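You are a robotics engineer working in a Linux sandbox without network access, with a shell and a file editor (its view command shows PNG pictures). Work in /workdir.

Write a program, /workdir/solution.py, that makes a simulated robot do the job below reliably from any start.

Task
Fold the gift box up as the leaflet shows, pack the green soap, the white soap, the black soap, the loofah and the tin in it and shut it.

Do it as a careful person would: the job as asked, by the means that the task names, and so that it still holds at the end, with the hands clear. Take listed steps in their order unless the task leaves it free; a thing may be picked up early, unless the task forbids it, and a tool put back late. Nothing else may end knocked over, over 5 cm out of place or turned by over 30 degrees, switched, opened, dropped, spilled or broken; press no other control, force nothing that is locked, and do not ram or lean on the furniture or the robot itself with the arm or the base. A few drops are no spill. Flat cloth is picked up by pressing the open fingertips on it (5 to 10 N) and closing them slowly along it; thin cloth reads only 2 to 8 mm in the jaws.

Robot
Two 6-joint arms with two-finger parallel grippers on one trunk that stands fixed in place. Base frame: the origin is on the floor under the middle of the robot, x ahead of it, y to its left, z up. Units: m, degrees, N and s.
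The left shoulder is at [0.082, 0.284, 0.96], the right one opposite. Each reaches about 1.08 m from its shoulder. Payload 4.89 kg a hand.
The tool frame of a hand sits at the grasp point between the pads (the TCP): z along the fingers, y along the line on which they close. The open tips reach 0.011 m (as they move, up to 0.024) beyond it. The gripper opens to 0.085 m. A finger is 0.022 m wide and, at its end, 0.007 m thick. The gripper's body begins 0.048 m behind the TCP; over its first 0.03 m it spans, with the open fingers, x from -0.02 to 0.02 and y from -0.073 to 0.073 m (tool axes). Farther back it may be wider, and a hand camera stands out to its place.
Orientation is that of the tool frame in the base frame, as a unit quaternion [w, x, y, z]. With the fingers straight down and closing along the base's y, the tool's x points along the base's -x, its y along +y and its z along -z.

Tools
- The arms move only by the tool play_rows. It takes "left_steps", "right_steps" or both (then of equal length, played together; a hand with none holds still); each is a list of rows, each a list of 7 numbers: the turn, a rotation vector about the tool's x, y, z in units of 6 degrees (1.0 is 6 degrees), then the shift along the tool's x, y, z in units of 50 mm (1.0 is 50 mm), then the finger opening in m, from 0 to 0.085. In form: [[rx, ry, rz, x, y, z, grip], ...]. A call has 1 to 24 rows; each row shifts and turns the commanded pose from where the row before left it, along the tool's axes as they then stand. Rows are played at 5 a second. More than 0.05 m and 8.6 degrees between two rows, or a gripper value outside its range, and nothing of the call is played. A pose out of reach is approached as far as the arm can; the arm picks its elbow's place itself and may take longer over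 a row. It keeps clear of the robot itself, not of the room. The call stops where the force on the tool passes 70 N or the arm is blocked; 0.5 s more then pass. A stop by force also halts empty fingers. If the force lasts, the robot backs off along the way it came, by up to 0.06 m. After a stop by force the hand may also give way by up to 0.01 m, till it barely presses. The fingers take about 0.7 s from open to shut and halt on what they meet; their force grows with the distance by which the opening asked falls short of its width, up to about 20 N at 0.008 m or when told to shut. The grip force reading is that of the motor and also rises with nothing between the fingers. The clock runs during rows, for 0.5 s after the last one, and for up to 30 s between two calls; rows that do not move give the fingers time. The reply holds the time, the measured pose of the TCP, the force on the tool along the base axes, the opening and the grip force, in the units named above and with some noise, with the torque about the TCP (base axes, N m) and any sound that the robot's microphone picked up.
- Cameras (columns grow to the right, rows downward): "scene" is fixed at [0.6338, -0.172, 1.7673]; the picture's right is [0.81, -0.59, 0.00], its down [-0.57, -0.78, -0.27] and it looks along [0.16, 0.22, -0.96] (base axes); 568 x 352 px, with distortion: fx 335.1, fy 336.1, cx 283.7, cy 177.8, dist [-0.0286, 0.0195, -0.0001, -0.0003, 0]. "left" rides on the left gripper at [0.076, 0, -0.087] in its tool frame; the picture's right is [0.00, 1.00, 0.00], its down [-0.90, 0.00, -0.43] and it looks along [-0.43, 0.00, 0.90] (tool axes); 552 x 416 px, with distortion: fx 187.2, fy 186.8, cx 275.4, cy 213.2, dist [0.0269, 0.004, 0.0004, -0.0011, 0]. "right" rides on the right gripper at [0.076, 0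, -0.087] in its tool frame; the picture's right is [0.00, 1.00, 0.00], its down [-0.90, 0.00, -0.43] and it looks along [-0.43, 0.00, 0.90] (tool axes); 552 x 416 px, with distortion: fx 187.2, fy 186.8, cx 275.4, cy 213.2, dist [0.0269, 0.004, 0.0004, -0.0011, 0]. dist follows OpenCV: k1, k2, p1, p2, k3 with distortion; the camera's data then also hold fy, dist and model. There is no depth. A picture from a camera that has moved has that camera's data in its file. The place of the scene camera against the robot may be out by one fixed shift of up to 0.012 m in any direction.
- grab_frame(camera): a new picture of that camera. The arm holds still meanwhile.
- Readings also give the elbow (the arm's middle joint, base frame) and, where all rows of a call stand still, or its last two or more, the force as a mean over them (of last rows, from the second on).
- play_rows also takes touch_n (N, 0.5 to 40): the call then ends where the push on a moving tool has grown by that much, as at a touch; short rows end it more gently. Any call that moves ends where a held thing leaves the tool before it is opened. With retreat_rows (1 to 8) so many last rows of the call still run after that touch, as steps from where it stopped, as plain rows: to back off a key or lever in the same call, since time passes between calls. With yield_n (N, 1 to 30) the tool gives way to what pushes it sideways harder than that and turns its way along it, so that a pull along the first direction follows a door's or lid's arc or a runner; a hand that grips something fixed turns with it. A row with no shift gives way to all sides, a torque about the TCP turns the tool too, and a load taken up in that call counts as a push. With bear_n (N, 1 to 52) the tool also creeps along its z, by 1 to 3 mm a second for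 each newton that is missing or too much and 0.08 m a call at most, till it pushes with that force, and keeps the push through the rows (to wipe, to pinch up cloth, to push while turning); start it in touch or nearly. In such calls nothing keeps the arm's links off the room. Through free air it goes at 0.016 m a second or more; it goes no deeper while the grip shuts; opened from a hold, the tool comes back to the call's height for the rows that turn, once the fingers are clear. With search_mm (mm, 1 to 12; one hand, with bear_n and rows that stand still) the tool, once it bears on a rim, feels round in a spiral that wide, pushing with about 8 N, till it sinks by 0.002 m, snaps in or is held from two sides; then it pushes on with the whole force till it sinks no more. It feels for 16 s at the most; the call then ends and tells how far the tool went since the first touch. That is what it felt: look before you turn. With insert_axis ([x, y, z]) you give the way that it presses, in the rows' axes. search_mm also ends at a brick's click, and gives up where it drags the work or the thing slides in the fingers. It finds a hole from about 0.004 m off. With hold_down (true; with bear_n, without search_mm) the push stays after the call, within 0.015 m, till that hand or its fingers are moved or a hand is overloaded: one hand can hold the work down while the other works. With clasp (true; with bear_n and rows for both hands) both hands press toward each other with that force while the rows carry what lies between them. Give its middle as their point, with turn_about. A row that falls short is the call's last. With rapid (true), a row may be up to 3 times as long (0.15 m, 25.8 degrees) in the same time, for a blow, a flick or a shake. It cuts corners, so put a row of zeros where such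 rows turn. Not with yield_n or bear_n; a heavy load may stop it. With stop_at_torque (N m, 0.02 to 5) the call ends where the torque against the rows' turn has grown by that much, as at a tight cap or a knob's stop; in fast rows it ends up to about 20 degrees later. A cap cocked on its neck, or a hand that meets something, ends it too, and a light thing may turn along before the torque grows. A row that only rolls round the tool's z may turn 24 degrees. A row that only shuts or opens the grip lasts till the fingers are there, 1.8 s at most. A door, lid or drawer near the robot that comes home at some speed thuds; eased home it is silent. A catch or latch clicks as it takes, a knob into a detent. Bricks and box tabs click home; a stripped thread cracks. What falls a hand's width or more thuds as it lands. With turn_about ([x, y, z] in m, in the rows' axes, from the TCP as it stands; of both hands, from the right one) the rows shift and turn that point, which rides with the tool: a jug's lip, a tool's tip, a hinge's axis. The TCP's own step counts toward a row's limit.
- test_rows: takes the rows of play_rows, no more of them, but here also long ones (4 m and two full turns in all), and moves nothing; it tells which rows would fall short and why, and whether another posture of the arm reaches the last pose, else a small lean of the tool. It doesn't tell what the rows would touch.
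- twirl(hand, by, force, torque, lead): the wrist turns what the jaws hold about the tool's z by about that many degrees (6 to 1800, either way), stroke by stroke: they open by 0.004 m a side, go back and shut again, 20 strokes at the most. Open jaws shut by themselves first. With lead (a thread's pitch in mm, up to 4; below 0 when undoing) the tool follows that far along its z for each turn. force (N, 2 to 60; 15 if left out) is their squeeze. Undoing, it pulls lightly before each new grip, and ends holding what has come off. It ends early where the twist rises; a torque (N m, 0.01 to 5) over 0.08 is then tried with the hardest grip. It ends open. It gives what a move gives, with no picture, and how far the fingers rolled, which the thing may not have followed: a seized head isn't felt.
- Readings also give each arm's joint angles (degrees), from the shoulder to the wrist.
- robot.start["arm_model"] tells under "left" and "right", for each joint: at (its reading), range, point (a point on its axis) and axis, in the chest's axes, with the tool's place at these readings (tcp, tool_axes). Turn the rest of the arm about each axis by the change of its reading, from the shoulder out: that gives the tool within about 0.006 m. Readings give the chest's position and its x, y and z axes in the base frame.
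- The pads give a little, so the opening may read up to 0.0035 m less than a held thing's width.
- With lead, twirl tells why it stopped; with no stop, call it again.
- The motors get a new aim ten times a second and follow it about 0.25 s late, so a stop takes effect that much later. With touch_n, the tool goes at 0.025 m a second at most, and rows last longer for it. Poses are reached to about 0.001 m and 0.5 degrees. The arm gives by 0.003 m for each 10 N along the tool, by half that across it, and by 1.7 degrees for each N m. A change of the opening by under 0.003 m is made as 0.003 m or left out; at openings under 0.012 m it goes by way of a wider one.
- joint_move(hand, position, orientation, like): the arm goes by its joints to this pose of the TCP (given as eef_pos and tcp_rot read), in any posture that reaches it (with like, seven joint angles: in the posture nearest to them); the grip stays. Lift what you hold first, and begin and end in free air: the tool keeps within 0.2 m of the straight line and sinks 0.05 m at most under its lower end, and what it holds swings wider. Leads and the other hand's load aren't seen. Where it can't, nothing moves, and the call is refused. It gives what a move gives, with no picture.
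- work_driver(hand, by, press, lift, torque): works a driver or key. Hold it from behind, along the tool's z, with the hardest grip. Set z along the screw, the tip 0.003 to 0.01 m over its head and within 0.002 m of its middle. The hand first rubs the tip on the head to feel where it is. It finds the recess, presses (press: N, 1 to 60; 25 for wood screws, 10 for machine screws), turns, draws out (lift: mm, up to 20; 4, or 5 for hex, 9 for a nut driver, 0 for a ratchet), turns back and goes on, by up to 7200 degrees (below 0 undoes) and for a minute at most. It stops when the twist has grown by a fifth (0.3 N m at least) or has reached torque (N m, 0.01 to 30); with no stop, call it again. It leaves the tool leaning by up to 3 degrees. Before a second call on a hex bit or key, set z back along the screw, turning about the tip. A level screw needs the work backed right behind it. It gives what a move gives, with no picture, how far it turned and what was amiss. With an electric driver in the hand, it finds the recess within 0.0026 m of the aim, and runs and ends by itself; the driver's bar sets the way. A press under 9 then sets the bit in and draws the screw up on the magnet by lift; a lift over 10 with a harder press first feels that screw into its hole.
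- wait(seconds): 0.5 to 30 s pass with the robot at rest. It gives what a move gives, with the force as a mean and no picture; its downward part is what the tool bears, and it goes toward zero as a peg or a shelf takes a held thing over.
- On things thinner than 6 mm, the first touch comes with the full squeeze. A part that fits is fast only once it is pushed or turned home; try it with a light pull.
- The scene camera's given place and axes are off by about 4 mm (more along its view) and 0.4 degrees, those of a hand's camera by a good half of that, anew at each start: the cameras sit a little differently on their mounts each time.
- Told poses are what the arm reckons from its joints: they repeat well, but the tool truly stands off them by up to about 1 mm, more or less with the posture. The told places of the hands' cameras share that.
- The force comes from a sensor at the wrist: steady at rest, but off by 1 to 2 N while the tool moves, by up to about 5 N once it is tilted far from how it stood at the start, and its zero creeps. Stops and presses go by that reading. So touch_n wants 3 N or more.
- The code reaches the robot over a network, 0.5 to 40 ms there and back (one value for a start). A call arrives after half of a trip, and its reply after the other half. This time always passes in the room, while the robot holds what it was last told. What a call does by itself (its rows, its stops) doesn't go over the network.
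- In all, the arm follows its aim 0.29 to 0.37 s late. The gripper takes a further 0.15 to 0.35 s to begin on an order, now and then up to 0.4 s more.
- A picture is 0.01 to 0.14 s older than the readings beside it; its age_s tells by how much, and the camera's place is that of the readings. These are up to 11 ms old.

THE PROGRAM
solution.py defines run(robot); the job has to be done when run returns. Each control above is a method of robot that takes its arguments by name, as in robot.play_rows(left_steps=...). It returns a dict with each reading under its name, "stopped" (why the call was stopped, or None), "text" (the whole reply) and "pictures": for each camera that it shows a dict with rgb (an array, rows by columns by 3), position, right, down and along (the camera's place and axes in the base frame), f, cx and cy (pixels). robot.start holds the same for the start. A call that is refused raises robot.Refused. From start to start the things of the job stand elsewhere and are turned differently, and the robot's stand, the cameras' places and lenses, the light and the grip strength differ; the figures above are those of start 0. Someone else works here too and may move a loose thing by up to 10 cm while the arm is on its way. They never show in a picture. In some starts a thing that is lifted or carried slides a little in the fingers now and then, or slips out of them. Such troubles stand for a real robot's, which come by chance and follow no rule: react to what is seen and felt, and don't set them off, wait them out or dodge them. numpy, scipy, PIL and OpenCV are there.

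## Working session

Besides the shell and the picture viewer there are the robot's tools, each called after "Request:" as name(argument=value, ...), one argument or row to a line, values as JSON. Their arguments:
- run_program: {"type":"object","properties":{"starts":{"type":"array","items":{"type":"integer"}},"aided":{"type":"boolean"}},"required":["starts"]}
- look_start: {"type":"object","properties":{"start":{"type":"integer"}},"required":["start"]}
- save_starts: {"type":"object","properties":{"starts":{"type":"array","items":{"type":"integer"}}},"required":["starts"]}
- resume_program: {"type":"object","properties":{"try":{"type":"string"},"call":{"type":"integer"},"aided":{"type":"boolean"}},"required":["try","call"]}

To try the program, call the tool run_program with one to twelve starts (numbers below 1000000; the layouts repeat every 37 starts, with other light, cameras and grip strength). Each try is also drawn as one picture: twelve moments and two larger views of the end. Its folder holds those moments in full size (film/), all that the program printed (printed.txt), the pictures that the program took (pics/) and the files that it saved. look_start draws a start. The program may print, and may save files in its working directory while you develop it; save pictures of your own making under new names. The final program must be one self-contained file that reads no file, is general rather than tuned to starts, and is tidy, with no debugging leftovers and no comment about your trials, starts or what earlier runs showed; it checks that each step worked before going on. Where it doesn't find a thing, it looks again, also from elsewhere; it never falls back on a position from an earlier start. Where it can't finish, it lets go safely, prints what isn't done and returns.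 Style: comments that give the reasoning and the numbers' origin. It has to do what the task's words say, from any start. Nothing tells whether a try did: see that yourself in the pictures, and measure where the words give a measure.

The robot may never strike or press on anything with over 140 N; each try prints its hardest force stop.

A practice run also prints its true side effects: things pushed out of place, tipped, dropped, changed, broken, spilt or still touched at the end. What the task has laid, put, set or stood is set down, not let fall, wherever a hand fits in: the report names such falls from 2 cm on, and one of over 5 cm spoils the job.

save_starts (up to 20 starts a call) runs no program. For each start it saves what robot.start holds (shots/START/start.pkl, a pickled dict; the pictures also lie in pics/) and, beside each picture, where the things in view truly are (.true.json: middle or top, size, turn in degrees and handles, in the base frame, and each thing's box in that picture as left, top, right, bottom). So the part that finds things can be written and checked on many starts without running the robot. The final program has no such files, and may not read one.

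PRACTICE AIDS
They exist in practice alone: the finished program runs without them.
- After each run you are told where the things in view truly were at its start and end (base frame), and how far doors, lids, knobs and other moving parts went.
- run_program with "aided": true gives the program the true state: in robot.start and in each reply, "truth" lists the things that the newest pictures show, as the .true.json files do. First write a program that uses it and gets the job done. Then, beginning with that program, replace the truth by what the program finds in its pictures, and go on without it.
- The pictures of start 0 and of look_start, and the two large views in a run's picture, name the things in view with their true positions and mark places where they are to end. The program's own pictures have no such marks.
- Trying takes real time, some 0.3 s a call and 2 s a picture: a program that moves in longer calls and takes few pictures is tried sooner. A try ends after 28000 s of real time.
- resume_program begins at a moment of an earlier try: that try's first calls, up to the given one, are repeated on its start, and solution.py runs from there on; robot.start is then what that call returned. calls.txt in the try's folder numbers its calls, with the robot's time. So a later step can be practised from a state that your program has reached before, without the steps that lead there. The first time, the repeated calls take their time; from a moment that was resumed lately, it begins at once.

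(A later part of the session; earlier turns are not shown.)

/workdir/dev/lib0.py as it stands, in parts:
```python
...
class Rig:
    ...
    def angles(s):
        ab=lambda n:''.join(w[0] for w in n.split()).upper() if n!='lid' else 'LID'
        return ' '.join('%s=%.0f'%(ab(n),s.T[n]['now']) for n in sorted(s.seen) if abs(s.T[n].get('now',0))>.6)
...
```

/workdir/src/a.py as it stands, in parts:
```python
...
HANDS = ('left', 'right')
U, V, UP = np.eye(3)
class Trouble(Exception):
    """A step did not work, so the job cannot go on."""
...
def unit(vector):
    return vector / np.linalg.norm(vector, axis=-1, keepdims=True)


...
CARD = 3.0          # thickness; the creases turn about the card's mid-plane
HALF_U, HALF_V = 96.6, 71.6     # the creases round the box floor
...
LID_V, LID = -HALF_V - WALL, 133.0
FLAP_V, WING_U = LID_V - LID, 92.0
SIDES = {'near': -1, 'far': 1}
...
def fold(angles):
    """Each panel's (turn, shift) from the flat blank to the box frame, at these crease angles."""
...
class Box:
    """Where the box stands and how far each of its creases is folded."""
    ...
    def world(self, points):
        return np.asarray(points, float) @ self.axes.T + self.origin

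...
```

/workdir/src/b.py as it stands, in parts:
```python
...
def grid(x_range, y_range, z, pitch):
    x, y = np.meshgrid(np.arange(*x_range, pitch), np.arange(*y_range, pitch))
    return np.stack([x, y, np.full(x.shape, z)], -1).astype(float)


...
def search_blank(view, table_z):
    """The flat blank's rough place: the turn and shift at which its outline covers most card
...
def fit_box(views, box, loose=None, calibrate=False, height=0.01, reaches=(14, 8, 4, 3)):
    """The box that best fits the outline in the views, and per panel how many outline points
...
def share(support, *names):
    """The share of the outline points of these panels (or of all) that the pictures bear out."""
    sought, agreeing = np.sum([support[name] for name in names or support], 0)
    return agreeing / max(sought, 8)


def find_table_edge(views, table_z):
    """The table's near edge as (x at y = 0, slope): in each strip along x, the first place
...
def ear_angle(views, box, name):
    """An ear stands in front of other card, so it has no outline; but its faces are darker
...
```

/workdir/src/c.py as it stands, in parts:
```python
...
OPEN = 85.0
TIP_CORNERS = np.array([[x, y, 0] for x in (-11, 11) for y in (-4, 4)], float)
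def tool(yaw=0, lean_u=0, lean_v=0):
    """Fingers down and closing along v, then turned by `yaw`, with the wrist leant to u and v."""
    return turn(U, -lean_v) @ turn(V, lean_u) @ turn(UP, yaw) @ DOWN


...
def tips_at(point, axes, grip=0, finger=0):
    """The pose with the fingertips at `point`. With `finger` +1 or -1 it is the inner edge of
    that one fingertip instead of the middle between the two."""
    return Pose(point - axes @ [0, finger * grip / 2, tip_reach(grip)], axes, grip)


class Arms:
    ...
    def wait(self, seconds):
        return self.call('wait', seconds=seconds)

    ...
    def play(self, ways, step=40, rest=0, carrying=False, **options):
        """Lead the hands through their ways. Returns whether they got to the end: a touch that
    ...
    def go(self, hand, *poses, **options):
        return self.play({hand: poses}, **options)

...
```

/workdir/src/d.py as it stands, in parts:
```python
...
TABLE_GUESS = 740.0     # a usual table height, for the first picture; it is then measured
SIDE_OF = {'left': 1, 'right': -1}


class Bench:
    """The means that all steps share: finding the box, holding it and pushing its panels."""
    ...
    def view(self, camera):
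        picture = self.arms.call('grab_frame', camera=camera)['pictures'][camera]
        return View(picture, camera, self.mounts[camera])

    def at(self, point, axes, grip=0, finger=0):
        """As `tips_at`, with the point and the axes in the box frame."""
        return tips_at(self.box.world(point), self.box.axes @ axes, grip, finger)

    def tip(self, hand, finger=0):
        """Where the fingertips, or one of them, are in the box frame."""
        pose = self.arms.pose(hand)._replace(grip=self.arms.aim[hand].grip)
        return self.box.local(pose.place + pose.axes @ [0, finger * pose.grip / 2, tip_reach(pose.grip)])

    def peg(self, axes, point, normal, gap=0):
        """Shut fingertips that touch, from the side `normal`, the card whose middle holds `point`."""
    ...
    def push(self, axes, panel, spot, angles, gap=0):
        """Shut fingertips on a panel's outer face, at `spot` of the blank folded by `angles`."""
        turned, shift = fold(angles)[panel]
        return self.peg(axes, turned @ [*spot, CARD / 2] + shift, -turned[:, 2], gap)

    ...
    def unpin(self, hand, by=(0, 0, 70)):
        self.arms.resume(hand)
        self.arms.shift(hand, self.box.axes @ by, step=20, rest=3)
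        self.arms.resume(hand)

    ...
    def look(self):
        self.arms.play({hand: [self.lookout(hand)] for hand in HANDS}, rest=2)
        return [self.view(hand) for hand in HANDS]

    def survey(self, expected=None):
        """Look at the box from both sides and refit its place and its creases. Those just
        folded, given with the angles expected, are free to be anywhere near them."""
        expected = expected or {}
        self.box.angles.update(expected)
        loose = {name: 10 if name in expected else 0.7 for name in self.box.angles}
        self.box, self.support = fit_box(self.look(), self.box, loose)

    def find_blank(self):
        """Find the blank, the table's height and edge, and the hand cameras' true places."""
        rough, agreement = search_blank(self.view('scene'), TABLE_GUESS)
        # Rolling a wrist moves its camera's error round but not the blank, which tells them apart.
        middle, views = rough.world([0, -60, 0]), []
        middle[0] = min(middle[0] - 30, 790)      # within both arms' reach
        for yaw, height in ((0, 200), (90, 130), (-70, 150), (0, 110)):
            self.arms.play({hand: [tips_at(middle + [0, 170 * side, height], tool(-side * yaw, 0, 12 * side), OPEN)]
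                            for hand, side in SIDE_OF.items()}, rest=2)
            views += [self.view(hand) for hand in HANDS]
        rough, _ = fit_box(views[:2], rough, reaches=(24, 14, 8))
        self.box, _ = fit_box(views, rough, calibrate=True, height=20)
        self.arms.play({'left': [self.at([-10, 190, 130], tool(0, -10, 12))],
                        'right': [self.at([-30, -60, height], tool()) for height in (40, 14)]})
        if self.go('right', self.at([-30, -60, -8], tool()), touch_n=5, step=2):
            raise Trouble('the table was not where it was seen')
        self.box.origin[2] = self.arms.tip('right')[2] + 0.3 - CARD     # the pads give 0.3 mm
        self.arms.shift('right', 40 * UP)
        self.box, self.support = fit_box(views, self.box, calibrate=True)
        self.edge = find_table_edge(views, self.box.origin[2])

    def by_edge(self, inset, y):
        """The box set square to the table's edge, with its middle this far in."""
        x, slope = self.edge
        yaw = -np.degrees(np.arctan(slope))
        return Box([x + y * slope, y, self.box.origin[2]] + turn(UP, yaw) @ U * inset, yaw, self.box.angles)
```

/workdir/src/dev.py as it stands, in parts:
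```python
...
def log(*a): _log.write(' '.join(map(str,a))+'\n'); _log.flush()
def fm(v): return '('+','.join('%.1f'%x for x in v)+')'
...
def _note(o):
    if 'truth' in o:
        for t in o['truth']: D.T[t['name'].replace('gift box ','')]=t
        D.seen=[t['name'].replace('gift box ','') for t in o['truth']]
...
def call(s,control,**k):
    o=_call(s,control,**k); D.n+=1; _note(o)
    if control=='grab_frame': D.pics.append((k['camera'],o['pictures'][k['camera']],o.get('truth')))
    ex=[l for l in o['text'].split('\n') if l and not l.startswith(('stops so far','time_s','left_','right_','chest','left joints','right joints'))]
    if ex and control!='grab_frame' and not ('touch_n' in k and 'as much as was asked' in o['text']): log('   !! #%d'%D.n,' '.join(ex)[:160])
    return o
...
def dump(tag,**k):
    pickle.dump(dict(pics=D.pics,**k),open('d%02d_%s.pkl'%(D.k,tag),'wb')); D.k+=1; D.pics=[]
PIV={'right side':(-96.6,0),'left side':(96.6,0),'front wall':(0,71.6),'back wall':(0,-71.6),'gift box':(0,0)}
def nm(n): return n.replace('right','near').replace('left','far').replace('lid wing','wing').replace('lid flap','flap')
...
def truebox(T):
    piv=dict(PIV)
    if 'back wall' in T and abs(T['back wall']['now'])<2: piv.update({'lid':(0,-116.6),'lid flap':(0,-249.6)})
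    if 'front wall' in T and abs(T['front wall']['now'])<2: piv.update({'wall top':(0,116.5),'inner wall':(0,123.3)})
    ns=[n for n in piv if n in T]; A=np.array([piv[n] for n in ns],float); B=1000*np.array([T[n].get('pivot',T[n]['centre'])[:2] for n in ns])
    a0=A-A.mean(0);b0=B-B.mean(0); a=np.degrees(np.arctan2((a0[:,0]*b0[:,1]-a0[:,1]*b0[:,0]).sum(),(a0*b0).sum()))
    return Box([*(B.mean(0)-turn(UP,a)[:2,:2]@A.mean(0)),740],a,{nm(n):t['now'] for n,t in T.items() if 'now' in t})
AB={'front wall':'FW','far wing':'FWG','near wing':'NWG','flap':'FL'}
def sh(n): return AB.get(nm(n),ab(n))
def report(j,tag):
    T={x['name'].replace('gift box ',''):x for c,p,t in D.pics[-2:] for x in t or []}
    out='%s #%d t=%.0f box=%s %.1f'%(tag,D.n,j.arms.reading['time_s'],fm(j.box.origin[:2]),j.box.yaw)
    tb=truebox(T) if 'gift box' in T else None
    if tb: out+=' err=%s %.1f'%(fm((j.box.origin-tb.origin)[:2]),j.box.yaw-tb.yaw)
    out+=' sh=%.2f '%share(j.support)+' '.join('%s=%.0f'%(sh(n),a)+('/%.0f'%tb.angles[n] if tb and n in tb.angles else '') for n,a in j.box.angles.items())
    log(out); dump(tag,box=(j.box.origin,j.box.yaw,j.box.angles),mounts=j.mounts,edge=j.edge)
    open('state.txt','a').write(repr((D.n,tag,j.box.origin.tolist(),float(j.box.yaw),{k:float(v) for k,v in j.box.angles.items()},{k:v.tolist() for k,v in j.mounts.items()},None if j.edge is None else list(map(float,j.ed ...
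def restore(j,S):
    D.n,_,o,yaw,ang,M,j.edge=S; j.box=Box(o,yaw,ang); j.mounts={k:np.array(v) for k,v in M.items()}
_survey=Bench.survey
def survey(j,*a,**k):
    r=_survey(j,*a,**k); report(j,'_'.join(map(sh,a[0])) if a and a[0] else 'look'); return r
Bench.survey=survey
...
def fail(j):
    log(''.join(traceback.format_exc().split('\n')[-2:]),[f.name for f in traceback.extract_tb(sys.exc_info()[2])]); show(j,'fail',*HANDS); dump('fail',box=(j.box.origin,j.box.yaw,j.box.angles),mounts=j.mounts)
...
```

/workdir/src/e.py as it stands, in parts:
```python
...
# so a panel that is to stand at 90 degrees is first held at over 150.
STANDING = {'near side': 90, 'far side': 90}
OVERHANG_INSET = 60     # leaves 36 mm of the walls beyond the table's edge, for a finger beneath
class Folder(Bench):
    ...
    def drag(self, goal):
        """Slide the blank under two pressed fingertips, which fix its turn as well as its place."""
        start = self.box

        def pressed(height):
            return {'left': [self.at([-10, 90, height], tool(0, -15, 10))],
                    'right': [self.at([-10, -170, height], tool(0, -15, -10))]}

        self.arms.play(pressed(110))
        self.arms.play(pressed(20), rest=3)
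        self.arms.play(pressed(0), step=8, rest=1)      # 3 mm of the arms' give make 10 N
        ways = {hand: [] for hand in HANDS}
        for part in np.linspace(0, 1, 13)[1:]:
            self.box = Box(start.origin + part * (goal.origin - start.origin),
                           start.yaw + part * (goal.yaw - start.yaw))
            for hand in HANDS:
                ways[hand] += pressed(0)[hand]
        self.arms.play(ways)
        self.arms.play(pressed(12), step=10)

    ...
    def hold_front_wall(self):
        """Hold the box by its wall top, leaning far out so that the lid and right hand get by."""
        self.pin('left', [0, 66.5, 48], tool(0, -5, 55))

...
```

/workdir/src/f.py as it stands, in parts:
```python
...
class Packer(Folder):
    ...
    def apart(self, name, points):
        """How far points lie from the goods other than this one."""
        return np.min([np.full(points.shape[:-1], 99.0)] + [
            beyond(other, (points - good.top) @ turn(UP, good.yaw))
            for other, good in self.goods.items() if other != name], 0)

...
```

View /workdir/pics/a.png

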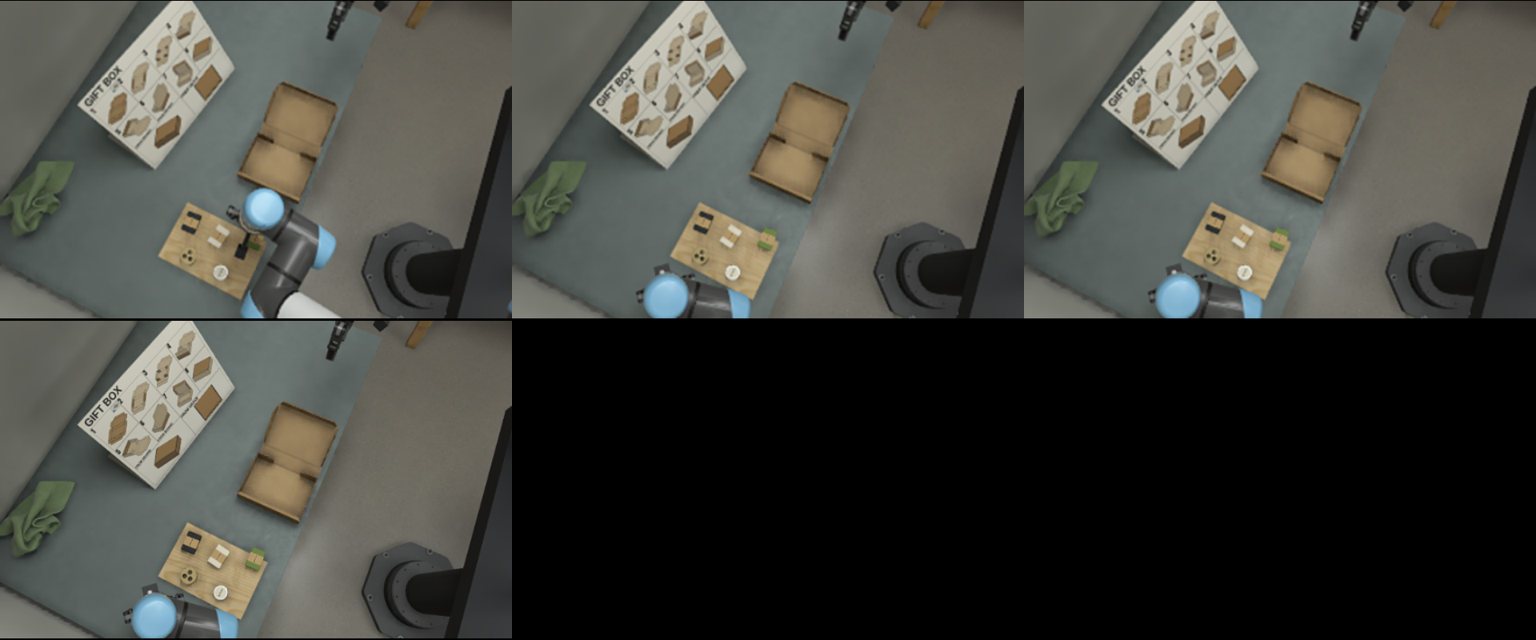

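```bash
cd /workdir && grep -n -A6 "^def lidpeg\|^def lidframe" dev/st.py dev/lib0.py | tail -32; cat runs/041_start0/log.txt | cut -c1-200 | tail -32; stat -c '%w %n' runs/042*/log.txt runs/042*/film.png; nproc
```

```text
dev/st.py:92:def lidframe(bw,lid):
dev/st.py-93-    c,n=cs(bw); H=np.array([0,-71.6-45*c,1.5+45*n]); c,n=cs(bw+lid)
dev/st.py-94-    return H,np.array([0,-c,n]),np.array([0,n,c])
dev/st.py-95-def axes(z,x):
dev/st.py-96-    z=z/np.linalg.norm(z); x=x-z*(x@z); x=x/np.linalg.norm(x); return np.c_[x,np.cross(z,x),z]
dev/st.py-97-def back_up(b):
dev/st.py-98-    h='right'; R=tool(0,-64,0); u=-78
--
dev/st.py:144:def lidpeg(b,bw,lid,s=105,gap=0):
dev/st.py-145-    H,S,N=lidframe(bw,lid); R=tool(0,0,np.interp(bw+lid,[44,90,160],[-52,-40,-30]))
dev/st.py-146-    return peg(b,R,H+s*S,-N,gap)
dev/st.py-147-def wing2(b,sg,bw=46,om=25,g1=.019):
dev/st.py-148-    h='right'; H,S,N=lidframe(bw,0); z=-(cs(om)[0]*S+cs(om)[1]*sg*U)
dev/st.py-149-    def W(u,s,g,n=-1.5): return b.at(H+sg*u*U+s*S+n*N,axes(z if s<120 else -S,-U),g,(0,-g*500,0))
dev/st.py-150-    b.go(h,W(124,200,.06,-15),W(124,135,.06,-15),W(122,98,.06,-15)); b.go(h,W(120,98,.032,-4),rest=2); b.show('at',h); b.grab(h)
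frame [ 0.6964 -0.0601] -1.21 n 4 res 0.0004
bw       #6 t=332 r p=(0.6,-28.4,138.5) e=(0.5,-0.3,0.4) F=(0.6,-1.5,2.1) | BW=91 FW=90 IW=93 LLW=87 LID=26 LF=66 RLW=86 RS=90 WT=86 | box [-0.  0.  3.] 179.0 1
l62      #7 t=334 r p=(0.7,9.5,94.4) e=(0.6,-0.8,0.1) F=(-0.2,-1.6,1.4) | BW=91 FW=89 IW=93 LLW=88 LS=90 LID=60 LF=66 RLW=88 WT=86 | box [1. 0. 2.] 179.0 0
free     #11 t=338 l p=(-0.0,64.8,128.1) e=(0.0,-0.3,0.6) F=(-1.5,0.6,3.7) w=28.1 r p=(1.1,9.4,94.3) e=(1.1,-0.9,-0.0) F=(-0.3,-0.0,2.1) | BW=90 FW=89 IW=93 LBE=90 LLW=88 LID=58 LF=66 RLW=88 WT=86 | b
took     #13 t=340 l p=(-0.5,51.8,100.9) e=(-0.5,-0.4,1.0) F=(-1.8,0.9,4.3) w=28.1 | BW=90 FW=89 IW=93 LLW=88 LID=62 LF=74 RFE=90 RLW=88 WT=86 | box [1. 1. 1.] 179.0 0
back     #15 t=342 r p=(4.3,-77.2,35.9) e=(1.4,-0.0,-0.6) F=(-0.2,-1.6,-1.0) | BW=90 FW=89 IW=93 LLW=88 LS=90 LID=60 LF=81 RFE=90 RLW=88 WT=86 | box [1. 3. 2.] 179.0 0
f80      #17 t=343 l p=(-0.2,51.1,93.2) e=(-0.2,-0.1,0.7) F=(-2.3,2.3,5.3) w=28.1 r p=(4.4,-77.5,36.0) e=(1.4,-0.3,-0.5) F=(-0.2,-1.8,-0.7) | BW=90 FW=89 IW=93 LLW=88 LS=90 LID=63 LF=90 RFE=90 RLW=88 
f95      #19 t=344 l p=(-0.3,49.0,84.7) e=(-0.3,0.3,1.1) F=(-2.3,3.1,5.2) w=28.5 r p=(4.4,-77.7,36.0) e=(1.4,-0.5,-0.5) F=(-0.3,-2.9,-0.7) | BW=90 FW=89 IW=93 LLW=88 LS=90 LID=66 LF=101 RFE=90 RLW=88 
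f107     #21 t=345 l p=(0.4,46.8,77.4) e=(0.4,0.6,0.9) F=(-2.4,4.2,5.6) w=28.5 r p=(4.5,-77.6,35.8) e=(1.5,-0.4,-0.7) F=(-0.1,-3.3,-0.8) | BW=90 FW=89 IW=93 LLW=88 LID=70 LF=109 RFE=90 RLW=88 RS=90 WT
f107     #23 t=346 l p=(-0.1,48.2,68.2) e=(-0.1,1.0,0.6) F=(-3.0,4.1,6.1) w=28.5 r p=(4.5,-77.6,36.0) e=(1.5,-0.4,-0.5) F=(-0.3,-3.1,-0.5) | BW=90 FW=89 IW=93 LLW=88 LID=73 LF=109 RFE=90 RLW=88 RS=90 
f105     #25 t=347 l p=(-0.4,49.1,62.3) e=(-0.4,0.7,1.5) F=(-2.4,3.1,8.0) w=29.6 r p=(4.4,-77.6,36.0) e=(1.4,-0.4,-0.5) F=(-0.6,-3.2,-0.5) | BW=90 FW=89 IW=93 LLW=88 LID=76 LF=107 RFE=90 RLW=88 RS=90 
d10      #28 t=348 l p=(-0.2,48.7,60.7) e=(-0.2,0.4,1.2) F=(-2.1,5.1,4.7) w=29.6 r p=(4.5,-77.7,35.7) e=(1.5,-0.5,-0.8) F=(-0.1,-3.4,-1.1) | BW=90 FW=89 IW=93 LLW=88 LID=77 LF=106 RBE=90 RFE=90 RLW=88
d10      #31 t=349 l p=(-0.4,50.5,61.0) e=(-0.3,0.5,1.5) F=(-1.2,4.0,3.7) w=29.6 r p=(4.4,-77.4,35.8) e=(1.4,-0.2,-0.7) F=(-0.7,-2.9,-0.6) | BW=90 FW=89 IW=93 LLW=88 LID=78 LF=98 RBE=90 RFE=90 RLW=88 
   !! stopped in row 2 (left hand): the held thing left the tool; the commanded pose is now the measured one
d7       #34 t=350 l p=(-0.5,52.0,58.2) e=(0.0,0.0,0.0) F=(-1.2,2.7,3.6) w=28.5 r p=(4.9,-76.8,36.2) e=(2.0,0.4,-0.3) F=(0.0,-1.4,0.6) | BW=90 FW=89 IW=93 LLW=88 LID=82 LF=95 RBE=90 RFE=90 RLW=88 WT=8
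d4       #37 t=351 l p=(-0.0,52.9,55.5) e=(0.0,-0.2,1.2) F=(0.3,1.7,1.0) w=28.1 r p=(4.8,-76.8,35.8) e=(1.9,0.3,-0.7) F=(-0.1,-0.6,0.3) | BW=88 FW=89 IW=93 LLW=88 LID=87 LF=92 RBE=90 RFE=90 RLW=88 WT=
d1       #40 t=353 l p=(-0.2,53.1,49.8) e=(-0.2,-0.5,-0.2) F=(0.3,2.0,1.4) w=28.1 r p=(4.8,-76.8,36.0) e=(1.9,0.3,-0.5) F=(0.3,-0.2,0.7) | BW=87 FW=89 IW=93 LID=92 LF=87 RBE=89 RFE=90 RLW=88 RS=90 WT=
d0       #43 t=354 l p=(-0.2,53.6,48.2) e=(-0.2,0.1,-0.3) F=(0.4,1.4,2.2) w=28.1 r p=(4.8,-76.8,36.0) e=(1.9,0.3,-0.5) F=(0.1,-0.1,0.8) | BW=87 FW=89 IW=93 LID=93 LF=86 RBE=89 RFE=90 RLW=88 RS=90 WT=8
d-1      #46 t=355 l p=(-0.2,53.5,47.7) e=(-0.2,0.0,1.2) F=(-0.4,1.4,4.2) w=28.1 r p=(4.8,-76.8,36.0) e=(1.9,0.3,-0.5) F=(-0.1,-0.1,0.5) | BW=87 FW=89 IW=93 LID=93 LF=86 RBE=89 RFE=90 RLW=88 RS=90 WT=
d-2      #49 t=355 l p=(0.1,53.4,46.9) e=(-0.0,-0.1,2.3) F=(-0.7,1.7,7.0) w=28.1 r p=(4.7,-76.8,36.1) e=(1.8,0.3,-0.4) F=(0.3,-0.3,0.6) | BW=87 FW=89 IW=93 LID=94 LF=86 RBE=89 RFE=90 RLW=88 WT=86 | bo
dwell    #50 t=364 l p=(0.1,53.4,46.8) e=(-0.0,-0.1,2.2) F=(-0.4,1.8,7.1) w=28.1 | BW=87 FW=89 IW=93 LID=94 LF=86 RBE=89 RFE=90 RLW=88 WT=86 | box [0. 6. 1.] 179.0 0
off      #52 t=366 l p=(-0.4,53.0,53.0) e=(-0.3,-0.6,-0.0) F=(-0.4,1.3,0.0) w=28.1 r p=(4.9,-76.8,35.9) e=(2.0,0.3,-0.6) F=(0.1,-0.1,0.6) | BW=87 FW=89 IW=93 LID=94 LF=86 RBE=89 RFE=90 RLW=88 WT=86 | 
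off      #54 t=368 l p=(-0.4,53.2,52.9) e=(-0.3,-0.4,-0.1) F=(-0.7,0.9,0.2) w=28.1 r p=(3.8,-91.0,37.2) e=(0.9,1.1,0.7) F=(0.1,-0.5,0.0) | BW=87 FW=89 IW=93 LID=94 LF=86 RBE=89 RFE=90 RLW=88 WT=86 | b
frame [ 0.6973 -0.0537] -0.4 n 3 res 0.0003
end      #58 t=370 | BW=87 FW=89 IW=93 LID=94 LF=86 RBE=89 RFE=90 RLW=88 WT=86 | box [-0. -0.  2.] 179.0 0
frame [ 0.6973 -0.0537] -0.4 n 3 res 0.0003
end      #62 t=400 | BW=87 FW=89 IW=93 LID=94 LF=86 RBE=89 RFE=90 RLW=88 WT=86 | box [-0. -0.  2.] 179.0 0
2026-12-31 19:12:49.373459644 +0000 runs/042_start1/log.txt
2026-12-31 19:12:49.393459645 +0000 runs/042_start2/log.txt
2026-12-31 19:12:49.581459652 +0000 runs/042_start4/log.txt
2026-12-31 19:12:49.661459655 +0000 runs/042_start8/log.txt
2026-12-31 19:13:15.809460610 +0000 runs/042_start1/film.png
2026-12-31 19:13:15.837460611 +0000 runs/042_start2/film.png
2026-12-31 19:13:17.513460672 +0000 runs/042_start4/film.png
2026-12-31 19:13:16.153460623 +0000 runs/042_start8/film.png
2
```

```bash
cd /workdir && python3 - <<'EOF'
def sub(f,a,b,n=1):
    s=open(f).read(); assert a in s,(f,a); open(f,'w').write(s.replace(a,b,n))
s=open('src/d.py').read()
i=s.index('    def survey('); k=s.index('    def by_edge(')
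s=s[:i]+'''    def survey(self, expected=None):
        """Look at the box from both sides and refit its place and its creases. Those just
        folded, given with the angles expected, are free to be anywhere near them."""
        expected = expected or {}
        self.box.angles.update(expected)
        loose = {name: 10 if name in expected else 0.7 for name in self.box.angles if name in OUTLINED}
        views, known = self.look(), self.box
        self.box, self.support = fit_box(views, known, loose)
        if share(self.support) < 0.55:
            # Someone may have moved the box, so the fit is begun from places all round.
            shifts = [shift for shift in grid((-120, 121), (-120, 121), 0, 40).reshape(-1, 3)
                      if np.linalg.norm(shift) < 130]
            fits = [fit_box(views, Box(known.origin + shift, known.yaw, known.angles), reaches=(30, 20, 12, 6, 3))
                    for shift in shifts]
            self.box = max(fits, key=lambda fit: share(fit[1]))[0]
            views = self.look()
            self.box, self.support = fit_box(views, self.box, loose)
        if share(self.support) < 0.55:
            raise Trouble('the box does not look as it should')
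        return views

    def spot_blank(self):
        """The blank's rough place, from the scene camera or else from the hands, held high."""
        finds = [search_blank(self.view('scene'), TABLE_GUESS)]
        for aside in (200, 60, 340):
            if max(score for _, score in finds) > 0.75:
                break
            self.arms.play({hand: [tips_at([700, side * 130 + aside - 200, TABLE_GUESS + 300], tool(), OPEN)]
                            for hand, side in SIDE_OF.items()}, rest=2)
            finds += [search_blank(self.view(camera), TABLE_GUESS) for camera in self.mounts]
        rough, score = max(finds, key=lambda find: find[1])
        if score < 0.6:
            raise Trouble('the blank was not found')
        return rough

    def measure_blank(self, rough):
        """Measure the blank's place, the table's height and edge, and the hand cameras' true
        places. Returns whether it all fits together."""
        # Rolling a wrist moves its camera's error round but not the blank, which tells them apart.
        middle, views = rough.world([0, -60, 0]), []
        middle[0] = min(middle[0] - 30, 790)      # within both arms' reach
        for yaw, height in ((0, 200), (90, 130), (-70, 150), (0, 110)):
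            self.arms.play({hand: [tips_at(middle + [0, 170 * side, height], tool(-side * yaw, 0, 12 * side), OPEN)]
                            for hand, side in SIDE_OF.items()}, rest=2)
            views += [self.view(hand) for hand in HANDS]
        rough, _ = fit_box(views[:2], rough, reaches=(24, 14, 8))
        self.box, support = fit_box(views, rough, calibrate=True, height=20)
        if share(support) < 0.8:
            return False
        axes = tool(0, -15, -10)
        self.arms.play({'left': [self.at([-10, 190, 130], tool(0, -10, 12))],
                        'right': [self.at([-30, -60, height], axes) for height in (40, 16)]})
        if self.go('right', self.at([-30, -60, -8], axes), touch_n=5, step=2):
            return False
        lowest = self.arms.tip('right')[2] + (TIP_CORNERS @ axes[2]).min()
        self.box.origin[2] = lowest + 0.3 - CARD     # the pads give 0.3 mm
        self.arms.shift('right', 40 * UP)
        self.box, _ = fit_box(views, self.box, calibrate=True)
        views += self.look()
        self.edge = find_table_edge(views, self.box.origin[2])
        # The touch counts only if the blank still lies where it was.
        now, support = fit_box(views[-2:], self.box)
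        return self.edge is not None and share(support) > 0.7 and np.linalg.norm(now.origin - self.box.origin) < 4

    def find_blank(self):
        if not any(self.measure_blank(self.spot_blank()) for _ in range(4)):
            raise Trouble('the blank and the table edge could not be measured')

'''+s[k:]
s=s.replace('''        axes = tool(0, -15, -10)
        self.arms.play({'left': [self.at([-10, 190, 130], tool(0, -10, 12))],
                        'right': [self.at([-30, -60, height], axes) for height in (40, 16)]})
        if self.go('right', self.at([-30, -60, -8], axes), touch_n=5, step=2):
            return False
        lowest = self.arms.tip('right')[2] + (TIP_CORNERS @ axes[2]).min()
        self.box.origin[2] = lowest + 0.3 - CARD     # the pads give 0.3 mm
''','''        self.arms.play({'left': [self.at([-10, 190, 130], tool(0, -10, 12))],
                        'right': [self.at([-30, -100, height], tool()) for height in (40, 14)]})
        if self.go('right', self.at([-30, -100, -8], tool()), touch_n=5, step=2):
            return False
        self.box.origin[2] = self.arms.tip('right')[2] + 0.3 - CARD     # the pads give 0.3 mm
''')
s=s.replace("SIDE_OF = {'left': 1, 'right': -1}\n","SIDE_OF = {'left': 1, 'right': -1}\n# The creases whose angles show in the box's outline; the others lie in front of more card.\nOUTLINED = ('near side', 'far side', 'front wall', 'back wall', 'lid', 'near wing', 'far wing', 'flap')\n")
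open('src/d.py','w').write(s)
sub('src/e.py','''        self.arms.play(ways)
''','''        for way in ways.values():     # the arms give 2.5 mm before the card follows
            way.append(way[-1]._replace(place=way[-1].place + 2.5 * unit(way[-1].place - way[-2].place)))
        self.arms.play(ways)
''')
EOF
cat > src/g.py <<'EOF'


class Closer(Packer):
    """Step 9 of the leaflet. The right hand swings the lid over and then backs the box; the left
    one tucks the flap in with its lower finger and presses the lid down with its upper one."""

    def on_lid(self, wall, lid, s=105, gap=0):
        axes = tool(0, 0, np.interp(wall + lid, [44, 90, 160], [-52, -40, -30]))
        return self.push(axes, 'lid', (0, LID_V - s), {'back wall': wall, 'lid': lid}, gap)

    def on_back(self, z, gap):
        return self.peg(tool(0, -5, -25), [0, -HALF_V, z], -V, gap)

    def tucking(self, panel, spot, ajar, flap, lean, gap=0):
        """A finger of the left hand on the lid or its flap, with the lid `ajar` degrees open."""
        turned, shift = fold({'back wall': 89, 'lid': 91 - ajar, 'flap': flap})[panel]
        return self.at(turned @ [0, spot, -gap] + shift, tool(0, -5, lean), 28, 1 if panel == 'flap' else -1)

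    def on_flap(self, ajar, flap, lean, gap=0):
        return self.tucking('flap', FLAP_V - 21, ajar, flap, lean, gap)

    def on_top(self, ajar, lean, gap=0):
        return self.tucking('lid', LID_V - 112, ajar, 90, lean, gap)

    def shut(self):
        wall = self.box.angles['back wall']
        self.hold_front_wall()
        self.go('right', self.on_lid(wall, 0, 190, 25), rest=3)
        # The back wall comes upright first, so that the wings come down inside the sides.
        self.go('right', self.on_lid(wall, 0, gap=15), *(self.on_lid(angle, 1) for angle in np.linspace(wall, 86, 5)),
                self.on_lid(88, 15), self.on_lid(88, 30))
        self.go('right', *(self.on_lid(89, angle, 95) for angle in (36, 42, 52, 62)), step=15)
        self.unpin('left', (0, 6, 12))
        self.arms.shift('left', self.box.axes @ [0, 30, 0], rest=1)
        self.go('left', self.at([0, 115, 100], tool(0, -5, 40), 28), self.on_flap(29, 66, 35, 25))
        self.go('left', self.on_flap(29, 66, 35, 3), self.on_flap(26, 68, 35), step=10)
        self.go('right', self.on_lid(89, 62, 85, 20), *(self.on_back(z, gap) for z, gap in (
            (110, 5), (60, 12), (38, 12), (38, 0))), rest=1)
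        # Bent past square, the flap's edge passes 6 mm inside the front wall.
        for stage in ((24, 80, 38), (21, 95, 42), (18, 107, 45), (14, 107, 45), (11, 105, 45)):
            self.go('left', self.on_flap(*stage), step=8)
        for stage in ((10.5, 40), (9.5, 30), (7, 18), (4, 6), (1, 0), (0, -2), (-1, -2), (-2, -2)):
            self.go('left', self.on_top(*stage), step=8)
        self.arms.wait(8)
        self.go('left', self.on_top(0, 0, 5), step=4)
        self.go('right', self.on_back(38, 15))
        self.arms.play({'left': [self.on_top(0, 0, 50)], 'right': [self.on_back(80, 40)]}, step=15)
EOF
cat > src/run.py <<'EOF'
STATE=None
def ears(j,views,end):
    log('  ears',[ear_angle(views,j.box,'%s %s ear'%(s,end)) for s in SIDES])
def run(robot):
    j=Closer(robot); _note(robot.start)
    E=lambda s,a:{'%s %s ear'%(x,y):a for x in SIDES for y in('front','back') if s in(x,y)}
    steps=[(j.bring_to_edge,None),(j.fold_far_side,{'far side':90,**E('far',-30)}),(j.fold_near_side,{'near side':90,**E('near',-30)}),(j.fold_back_ears,E('back',89)),(j.fold_front_ears,E('front',89)),
      (j.fold_front_wall,{'front wall':90,'wall top':88,'inner wall':91}),(j.fold_back_wall,{'back wall':44,'lid':0}),(j.fold_wings,{'near wing':87,'far wing':87,'flap':-7}),(j.fold_flap,{'flap':66}),(j.slide_onto_table,{}),
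      (j.pack,{}),(j.shut,{'back wall':88,'lid':92,'flap':87})]
    try:
        if STATE: restore(j,STATE); steps=steps[FROM:]
        else: j.find_blank(); report(j,'cal') if j.support else dump('cal',box=(j.box.origin,j.box.yaw,j.box.angles),mounts=j.mounts); log('edge',fm([j.edge[0],j.edge[1]*1000,j.box.origin[2]]))
        for f,e in steps:
            f()
            if e is not None:
                v=j.survey(e)
                if 'ears' in f.__name__: ears(j,v,f.__name__.split('_')[1])
    except Trouble: fail(j)
FROM=11
EOF
python3 - <<'EOF'
s=open('/workdir/src/dev.py').read()
s=s.replace("r=_survey(j,*a,**k); report(j,'_'.join(map(sh,a[0])) if a and a[0] else 'look'); return r","try: return _survey(j,*a,**k)\n    finally: report(j,sh(list(a[0])[0]) if a and a[0] else 'look')")
s=s.replace("""' '.join('%s=%.0f'%(sh(n),a)+('/%.0f'%tb.angles[n] if tb and n in tb.angles else '') for n,a in j.box.angles.items())""","""' '.join('%s=%.0f'%(sh(n),a)+('/%.0f'%tb.angles[n] if tb and n in tb.angles else '') for n,a in j.box.angles.items() if n in OUTLINED or tb and abs(tb.angles.get(n,a)-a)>3)""")
s=s.replace("'chest','left joints','right joints'","'chest','left joints','right joints','hardest press'")
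s=s.replace("if ex and control!='grab_frame'","if ex and control not in('grab_frame','test_rows')")
open('/workdir/src/dev.py','w').write(s)
EOF
./B && sed -n '/^def report/,/^def restore/p' src/dev.py | head -5
```

```text
def report(j,tag):
    T={x['name'].replace('gift box ',''):x for c,p,t in D.pics[-2:] for x in t or []}
    out='%s #%d t=%.0f box=%s %.1f'%(tag,D.n,j.arms.reading['time_s'],fm(j.box.origin[:2]),j.box.yaw)
    tb=truebox(T) if 'gift box' in T else None
    if tb: out+=' err=%s %.1f'%(fm((j.box.origin-tb.origin)[:2]),j.box.yaw-tb.yaw)
```

Request:
run_program(
  starts=[2,6,7,9],
  aided=true,
)

```text
start 2: the program ran to its end; ended at 710 s after 370 calls; force stops 0; side effects: none; picture: runs/050_start2/film.png
truly, at the start (base frame, m): gift box middle [0.8, -0.06, 0.741], turned 155.0 degrees; green soap middle [0.721, 0.265, 0.758], turned -87.0 degrees; gift box inside top [0.8, -0.061, 0.743], turned 155.0 degrees; white soap middle [0.809, 0.262, 0.758], turned -98.0 degrees; black soap middle [0.897, 0.26, 0.758], turned -86.0 degrees; loofah middle [0.861, 0.344, 0.758], turned -91.0 degrees; tin middle [0.761, 0.347, 0.758], turned -91.0 degrees; gift box right lid wing middle [0.623, -0.183, 0.741], turned to 0.0 degrees (shut 90.0, open 0.0); gift box right back ear middle [0.653, -0.095, 0.741], turned to 0.0 degrees (shut 90.0, open 0.0); gift box right side middle [0.692, -0.01, 0.741], turned to 0.0 degrees (shut 90.0, open 0.0); gift box lid middle [0.723, -0.226, 0.741], turned to 0.0 degrees (shut 90.0, open 0.0); gift box back wall middle [0.761, -0.145, 0.741], turned to -0.0 degrees (shut 90.0, open 0.0); gift box lid flap middle [0.687, -0.303, 0.741], turned to 0.0 degrees (shut 90.0, open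 0.0); gift box right front ear middle [0.733, 0.078, 0.741], turned to -0.0 degrees (shut 90.0, open 0.0); goods board middle [0.81, 0.3, 0.744], turned -91.0 degrees
truly, at the end (base frame, m): gift box middle [0.74, 0.01, 0.741], turned 180.0 degrees; green soap middle [0.69, -0.015, 0.752], turned -91.0 degrees; gift box inside top [0.74, 0.008, 0.743], turned 180.0 degrees; white soap middle [0.788, -0.018, 0.752], turned -90.0 degrees; black soap middle [0.707, 0.039, 0.752], turned 179.0 degrees; loofah middle [0.862, 0.343, 0.758], turned -92.0 degrees; tin middle [0.762, 0.347, 0.758], turned -91.0 degrees; goods board middle [0.81, 0.3, 0.744], turned -91.0 degrees; gift box lid flap middle [0.738, -0.192, 0.875], turned to 66.1 degrees (shut 90.0, open 0.0); gift box lid middle [0.739, -0.146, 0.814], turned to -0.3 degrees (shut 90.0, open 0.0); gift box right lid wing middle [0.646, -0.137, 0.829], turned to 87.6 degrees (shut 90.0, open 0.0); gift box left lid wing middle [0.832, -0.138, 0.829], turned to 86.9 degrees (shut 90.0, open 0.0); gift box wall top middle [0.74, 0.078, 0.787], turned to 88.5 degrees (shut 90.0, open 0.0); gift box front wall middle [0.741, 0.082, 0.764], turned to 89.4 degrees (shut 90.0, open 0.0); gift box inner wall middle [0.74, 0.075, 0.765], turned to 90.6 degrees (shut 90.0, open 0.0); gift box right front ear middle [0.673, 0.079, 0.764], turned to 89.6 degrees (shut 90.0, open 0.0)
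truly, parts that move: gift box right lid wing turns from 90 (shut) to 0 (open) degrees: 0 at the start, 0 to 149.2 on the way, 87.6 at the end; gift box right back ear turns from 90 (shut) to 0 (open) degrees: 0 at the start, -57.6 to 152.3 on the way, 88.8 at the end; gift box right side turns from 90 (shut) to 0 (open) degrees: 0 at the start, 0 to 154.2 on the way, 90.4 at the end; gift box lid turns from 90 (shut) to 0 (open) degrees: 0 at the start, -0.4 to 3.6 on the way, -0.3 at the end; gift box back wall turns from 90 (shut) to 0 (open) degrees: -0 at the start, -0 to 90.9 on the way, 40.8 at the end; gift box lid flap turns from 90 (shut) to 0 (open) degrees: 0 at the start, -21.2 to 114.6 on the way, 66.1 at the end; gift box right front ear turns from 90 (shut) to 0 (open) degrees: -0 at the start, -57.6 to 154.3 on the way, 89.6 at the end; gift box left lid wing turns from 90 (shut) to 0 (open) degrees: 0 at the start, 0 to 148 on the way, 86.9 at the end

start 6: the program ran to its end; ended at 661 s after 333 calls; force stops 0; side effects: none; picture: runs/050_start6/film.png
truly, at the start (base frame, m): gift box middle [0.797, -0.005, 0.741], turned 174.0 degrees; green soap middle [0.755, 0.24, 0.758], turned -84.0 degrees; gift box inside top [0.796, -0.007, 0.743], turned 174.0 degrees; white soap middle [0.843, 0.243, 0.758], turned -95.0 degrees; black soap middle [0.931, 0.247, 0.758], turned -83.0 degrees; loofah middle [0.89, 0.328, 0.758], turned -88.0 degrees; tin middle [0.79, 0.324, 0.758], turned -88.0 degrees; gift box right lid wing middle [0.667, -0.178, 0.741], turned to 0.0 degrees (shut 90.0, open 0.0); gift box right back ear middle [0.668, -0.085, 0.741], turned to 0.0 degrees (shut 90.0, open 0.0); gift box right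 front ear middle [0.689, 0.104, 0.741], turned to -0.0 degrees (shut 90.0, open 0.0); gift box right side middle [0.678, 0.008, 0.741], turned to 0.0 degrees (shut 90.0, open 0.0); gift box lid middle [0.776, -0.187, 0.741], turned to 0.0 degrees (shut 90.0, open 0.0); gift box back wall middle [0.786, -0.099, 0.741], turned to -0.0 degrees (shut 90.0, open 0.0); gift box lid flap middle [0.766, -0.271, 0.741], turned to 0.0 degrees (shut 90.0, open 0.0)
truly, at the end (base frame, m): gift box middle [0.74, 0.008, 0.741], turned 180.0 degrees; green soap middle [0.689, -0.017, 0.752], turned -91.0 degrees; gift box inside top [0.74, 0.007, 0.743], turned 180.0 degrees; white soap middle [0.786, -0.019, 0.752], turned -91.0 degrees; black soap middle [0.705, 0.037, 0.752], turned 179.0 degrees; loofah middle [0.89, 0.325, 0.758], turned -84.0 degrees; tin middle [0.79, 0.324, 0.758], turned -88.0 degrees; goods board middle [0.842, 0.281, 0.744], turned -88.0 degrees; gift box lid flap middle [0.738, -0.195, 0.873], turned to 65.9 degrees (shut 90.0, open 0.0); gift box lid middle [0.739, -0.149, 0.813], turned to -0.5 degrees (shut 90.0, open 0.0); gift box right lid wing middle [0.646, -0.14, 0.828], turned to 87.6 degrees (shut 90.0, open 0.0); gift box left lid wing middle [0.831, -0.141, 0.828], turned to 87.5 degrees (shut 90.0, open 0.0); gift box wall top middle [0.74, 0.077, 0.787], turned to 89.7 degrees (shut 90.0, open 0.0); gift box inner wall middle [0.74, 0.073, 0.764], turned to 89.4 degrees (shut 90.0, open 0.0); gift box left side middle [0.836, 0.008, 0.764], turned to 90.5 degrees (shut 90.0, open 0.0); gift box right front ear middle [0.672, 0.077, 0.764], turned to 89.6 degrees (shut 90.0, open 0.0)
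truly, parts that move: gift box right lid wing turns from 90 (shut) to 0 (open) degrees: 0 at the start, 0 to 149 on the way, 87.6 at the end; gift box right back ear turns from 90 (shut) to 0 (open) degrees: 0 at the start, -59.6 to 154.1 on the way, 89.8 at the end; gift box right front ear turns from 90 (shut) to 0 (open) degrees: -0 at the start, -59.6 to 154.2 on the way, 89.6 at the end; gift box right side turns from 90 (shut) to 0 (open) degrees: 0 at the start, 0 to 154.8 on the way, 90.3 at the end; gift box lid turns from 90 (shut) to 0 (open) degrees: 0 at the start, -0.5 to 5.2 on the way, -0.5 at the end; gift box back wall turns from 90 (shut) to 0 (open) degrees: -0 at the start, -0 to 91.1 on the way, 40.2 at the end; gift box lid flap turns from 90 (shut) to 0 (open) degrees: 0 at the start, -22.7 to 114.3 on the way, 65.9 at the end; gift box front wall turns from 90 (shut) to 0 (open) degrees: -0 at the start, -0 to 90.6 on the way, 89.4 at the end

start 7: the program ran to its end; ended at 675 s after 340 calls; force stops 0; side effects: none; picture: runs/050_start7/film.png
truly, at the start (base frame, m): gift box middle [0.784, -0.012, 0.741], turned -153.0 degrees; green soap middle [0.763, 0.256, 0.758], turned -91.0 degrees; gift box inside top [0.785, -0.014, 0.743], turned -153.0 degrees; white soap middle [0.85, 0.249, 0.758], turned -102.0 degrees; black soap middle [0.938, 0.242, 0.758], turned -90.0 degrees; loofah middle [0.907, 0.327, 0.758], turned -95.0 degrees; tin middle [0.807, 0.335, 0.758], turned -95.0 degrees; gift box right side middle [0.677, -0.066, 0.741], turned to 0.0 degrees (shut 90.0, open 0.0); gift box right front ear middle [0.634, 0.021, 0.741], turned to -0.0 degrees (shut 90.0, open 0.0); gift box right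 back ear middle [0.719, -0.149, 0.741], turned to 0.0 degrees (shut 90.0, open 0.0); gift box front wall middle [0.742, 0.072, 0.741], turned to -0.0 degrees (shut 90.0, open 0.0); gift box wall top middle [0.73, 0.095, 0.741], turned to -0.0 degrees (shut 90.0, open 0.0); gift box inner wall middle [0.719, 0.118, 0.741], turned to 0.0 degrees (shut 90.0, open 0.0); gift box right lid wing middle [0.77, -0.228, 0.741], turned to 0.0 degrees (shut 90.0, open 0.0); gift box back wall middle [0.826, -0.097, 0.741], turned to -0.0 degrees (shut 90.0, open 0.0)
truly, at the end (base frame, m): gift box middle [0.739, 0.01, 0.741], turned 180.0 degrees; green soap middle [0.69, -0.017, 0.752], turned -90.0 degrees; gift box inside top [0.739, 0.008, 0.743], turned 180.0 degrees; white soap middle [0.788, -0.016, 0.752], turned -90.0 degrees; black soap middle [0.705, 0.037, 0.752], turned -180.0 degrees; loofah middle [0.907, 0.324, 0.758], turned -99.0 degrees; tin middle [0.807, 0.335, 0.758], turned -95.0 degrees; goods board middle [0.854, 0.286, 0.744], turned -95.0 degrees; gift box lid flap middle [0.738, -0.194, 0.872], turned to 66.1 degrees (shut 90.0, open 0.0); gift box lid middle [0.739, -0.148, 0.813], turned to -0.6 degrees (shut 90.0, open 0.0); gift box left lid wing middle [0.831, -0.139, 0.828], turned to 87.4 degrees (shut 90.0, open 0.0); gift box right lid wing middle [0.646, -0.139, 0.828], turned to 87.4 degrees (shut 90.0, open 0.0); gift box wall top middle [0.739, 0.079, 0.787], turned to 87.6 degrees (shut 90.0, open 0.0); gift box front wall middle [0.739, 0.082, 0.764], turned to 89.4 degrees (shut 90.0, open 0.0); gift box inner wall middle [0.739, 0.075, 0.765], turned to 91.5 degrees (shut 90.0, open 0.0); gift box left side middle [0.835, 0.01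, 0.764], turned to 91.0 degrees (shut 90.0, open 0.0)
truly, parts that move: gift box right side turns from 90 (shut) to 0 (open) degrees: 0 at the start, 0 to 154.3 on the way, 90.3 at the end; gift box right front ear turns from 90 (shut) to 0 (open) degrees: -0 at the start, -57.9 to 153.5 on the way, 89.6 at the end; gift box right back ear turns from 90 (shut) to 0 (open) degrees: 0 at the start, -57.9 to 153.4 on the way, 90.1 at the end; gift box front wall turns from 90 (shut) to 0 (open) degrees: -0 at the start, -0 to 90.6 on the way, 89.4 at the end; gift box wall top turns from 90 (shut) to 0 (open) degrees: -0 at the start, -0 to 98.6 on the way, 87.6 at the end; gift box inner wall turns from 90 (shut) to 0 (open) degrees: 0 at the start, 0 to 109.6 on the way, 91.5 at the end; gift box right lid wing turns from 90 (shut) to 0 (open) degrees: 0 at the start, 0 to 148.7 on the way, 87.4 at the end; gift box back wall turns from 90 (shut) to 0 (open) degrees: -0 at the start, -0 to 90.9 on the way, 40 at the end

start 9: the program ran to its end; ended at 429 s after 201 calls; force stops 0; side effects: none; picture: runs/050_start9/film.png
truly, at the start (base frame, m): gift box middle [0.81, -0.06, 0.741], turned 157.0 degrees; green soap middle [0.718, 0.238, 0.758], turned -79.0 degrees; gift box inside top [0.809, -0.062, 0.743], turned 157.0 degrees; white soap middle [0.805, 0.248, 0.758], turned -90.0 degrees; black soap middle [0.893, 0.258, 0.758], turned -78.0 degrees; loofah middle [0.845, 0.336, 0.758], turned -83.0 degrees; tin middle [0.746, 0.325, 0.758], turned -83.0 degrees; goods board middle [0.801, 0.286, 0.744], turned -83.0 degrees; gift box right lid wing middle [0.636, -0.188, 0.741], turned to 0.0 degrees (shut 90.0,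 open 0.0); gift box right back ear middle [0.664, -0.099, 0.741], turned to 0.0 degrees (shut 90.0, open 0.0); gift box right side middle [0.701, -0.013, 0.741], turned to 0.0 degrees (shut 90.0, open 0.0); gift box lid middle [0.737, -0.229, 0.741], turned to 0.0 degrees (shut 90.0, open 0.0); gift box back wall middle [0.772, -0.147, 0.741], turned to -0.0 degrees (shut 90.0, open 0.0); gift box lid flap middle [0.703, -0.306, 0.741], turned to 0.0 degrees (shut 90.0, open 0.0); gift box right front ear middle [0.739, 0.076, 0.741], turned to -0.0 degrees (shut 90.0, open 0.0)
truly, at the end (base frame, m): gift box middle [0.74, 0.011, 0.741], turned -180.0 degrees; green soap middle [0.718, 0.238, 0.758], turned -79.0 degrees; gift box inside top [0.74, 0.009, 0.743], turned -180.0 degrees; white soap middle [0.805, 0.248, 0.758], turned -90.0 degrees; black soap middle [0.893, 0.258, 0.758], turned -78.0 degrees; loofah middle [0.845, 0.336, 0.758], turned -83.0 degrees; tin middle [0.746, 0.325, 0.758], turned -83.0 degrees; gift box left side middle [0.836, 0.011, 0.764], turned to 90.3 degrees (shut 90.0, open 0.0); gift box lid flap middle [0.74, -0.193, 0.873], turned to 65.8 degrees (shut 90.0, open 0.0); gift box wall top middle [0.74, 0.079, 0.787], turned to 86.9 degrees (shut 90.0, open 0.0); gift box left back ear middle [0.811, -0.058, 0.764], turned to 88.3 degrees (shut 90.0, open 0.0); gift box front wall middle [0.74, 0.083, 0.764], turned to 89.4 degrees (shut 90.0, open 0.0); gift box inner wall middle [0.74, 0.075, 0.765], turned to 92.2 degrees (shut 90.0, open 0.0); gift box left lid wing middle [0.833, -0.138, 0.828], turned to 87.3 degrees (shut 90.0, open 0.0); gift box leaflet middle [1.16, -0.048, 0.873], turned -97.0 degrees; gift box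 lid middle [0.74, -0.147, 0.813], turned to -0.4 degrees (shut 90.0, open 0.0)
truly, parts that move: gift box right lid wing turns from 90 (shut) to 0 (open) degrees: 0 at the start, 0 to 148.6 on the way, 87.4 at the end; gift box right back ear turns from 90 (shut) to 0 (open) degrees: 0 at the start, -56.1 to 152.4 on the way, 89.4 at the end; gift box right side turns from 90 (shut) to 0 (open) degrees: 0 at the start, 0 to 153.8 on the way, 90.3 at the end; gift box lid turns from 90 (shut) to 0 (open) degrees: 0 at the start, -0.4 to 4.7 on the way, -0.4 at the end; gift box back wall turns from 90 (shut) to 0 (open) degrees: -0 at the start, -0 to 91 on the way, 40 at the end; gift box lid flap turns from 90 (shut) to 0 (open) degrees: 0 at the start, -22 to 114.2 on the way, 65.8 at the end; gift box right front ear turns from 90 (shut) to 0 (open) degrees: -0 at the start, -56.2 to 152.5 on the way, 89.6 at the end; gift box left lid wing turns from 90 (shut) to 0 (open) degrees: 0 at the start, 0 to 148.4 on the way, 87.3 at the end
```

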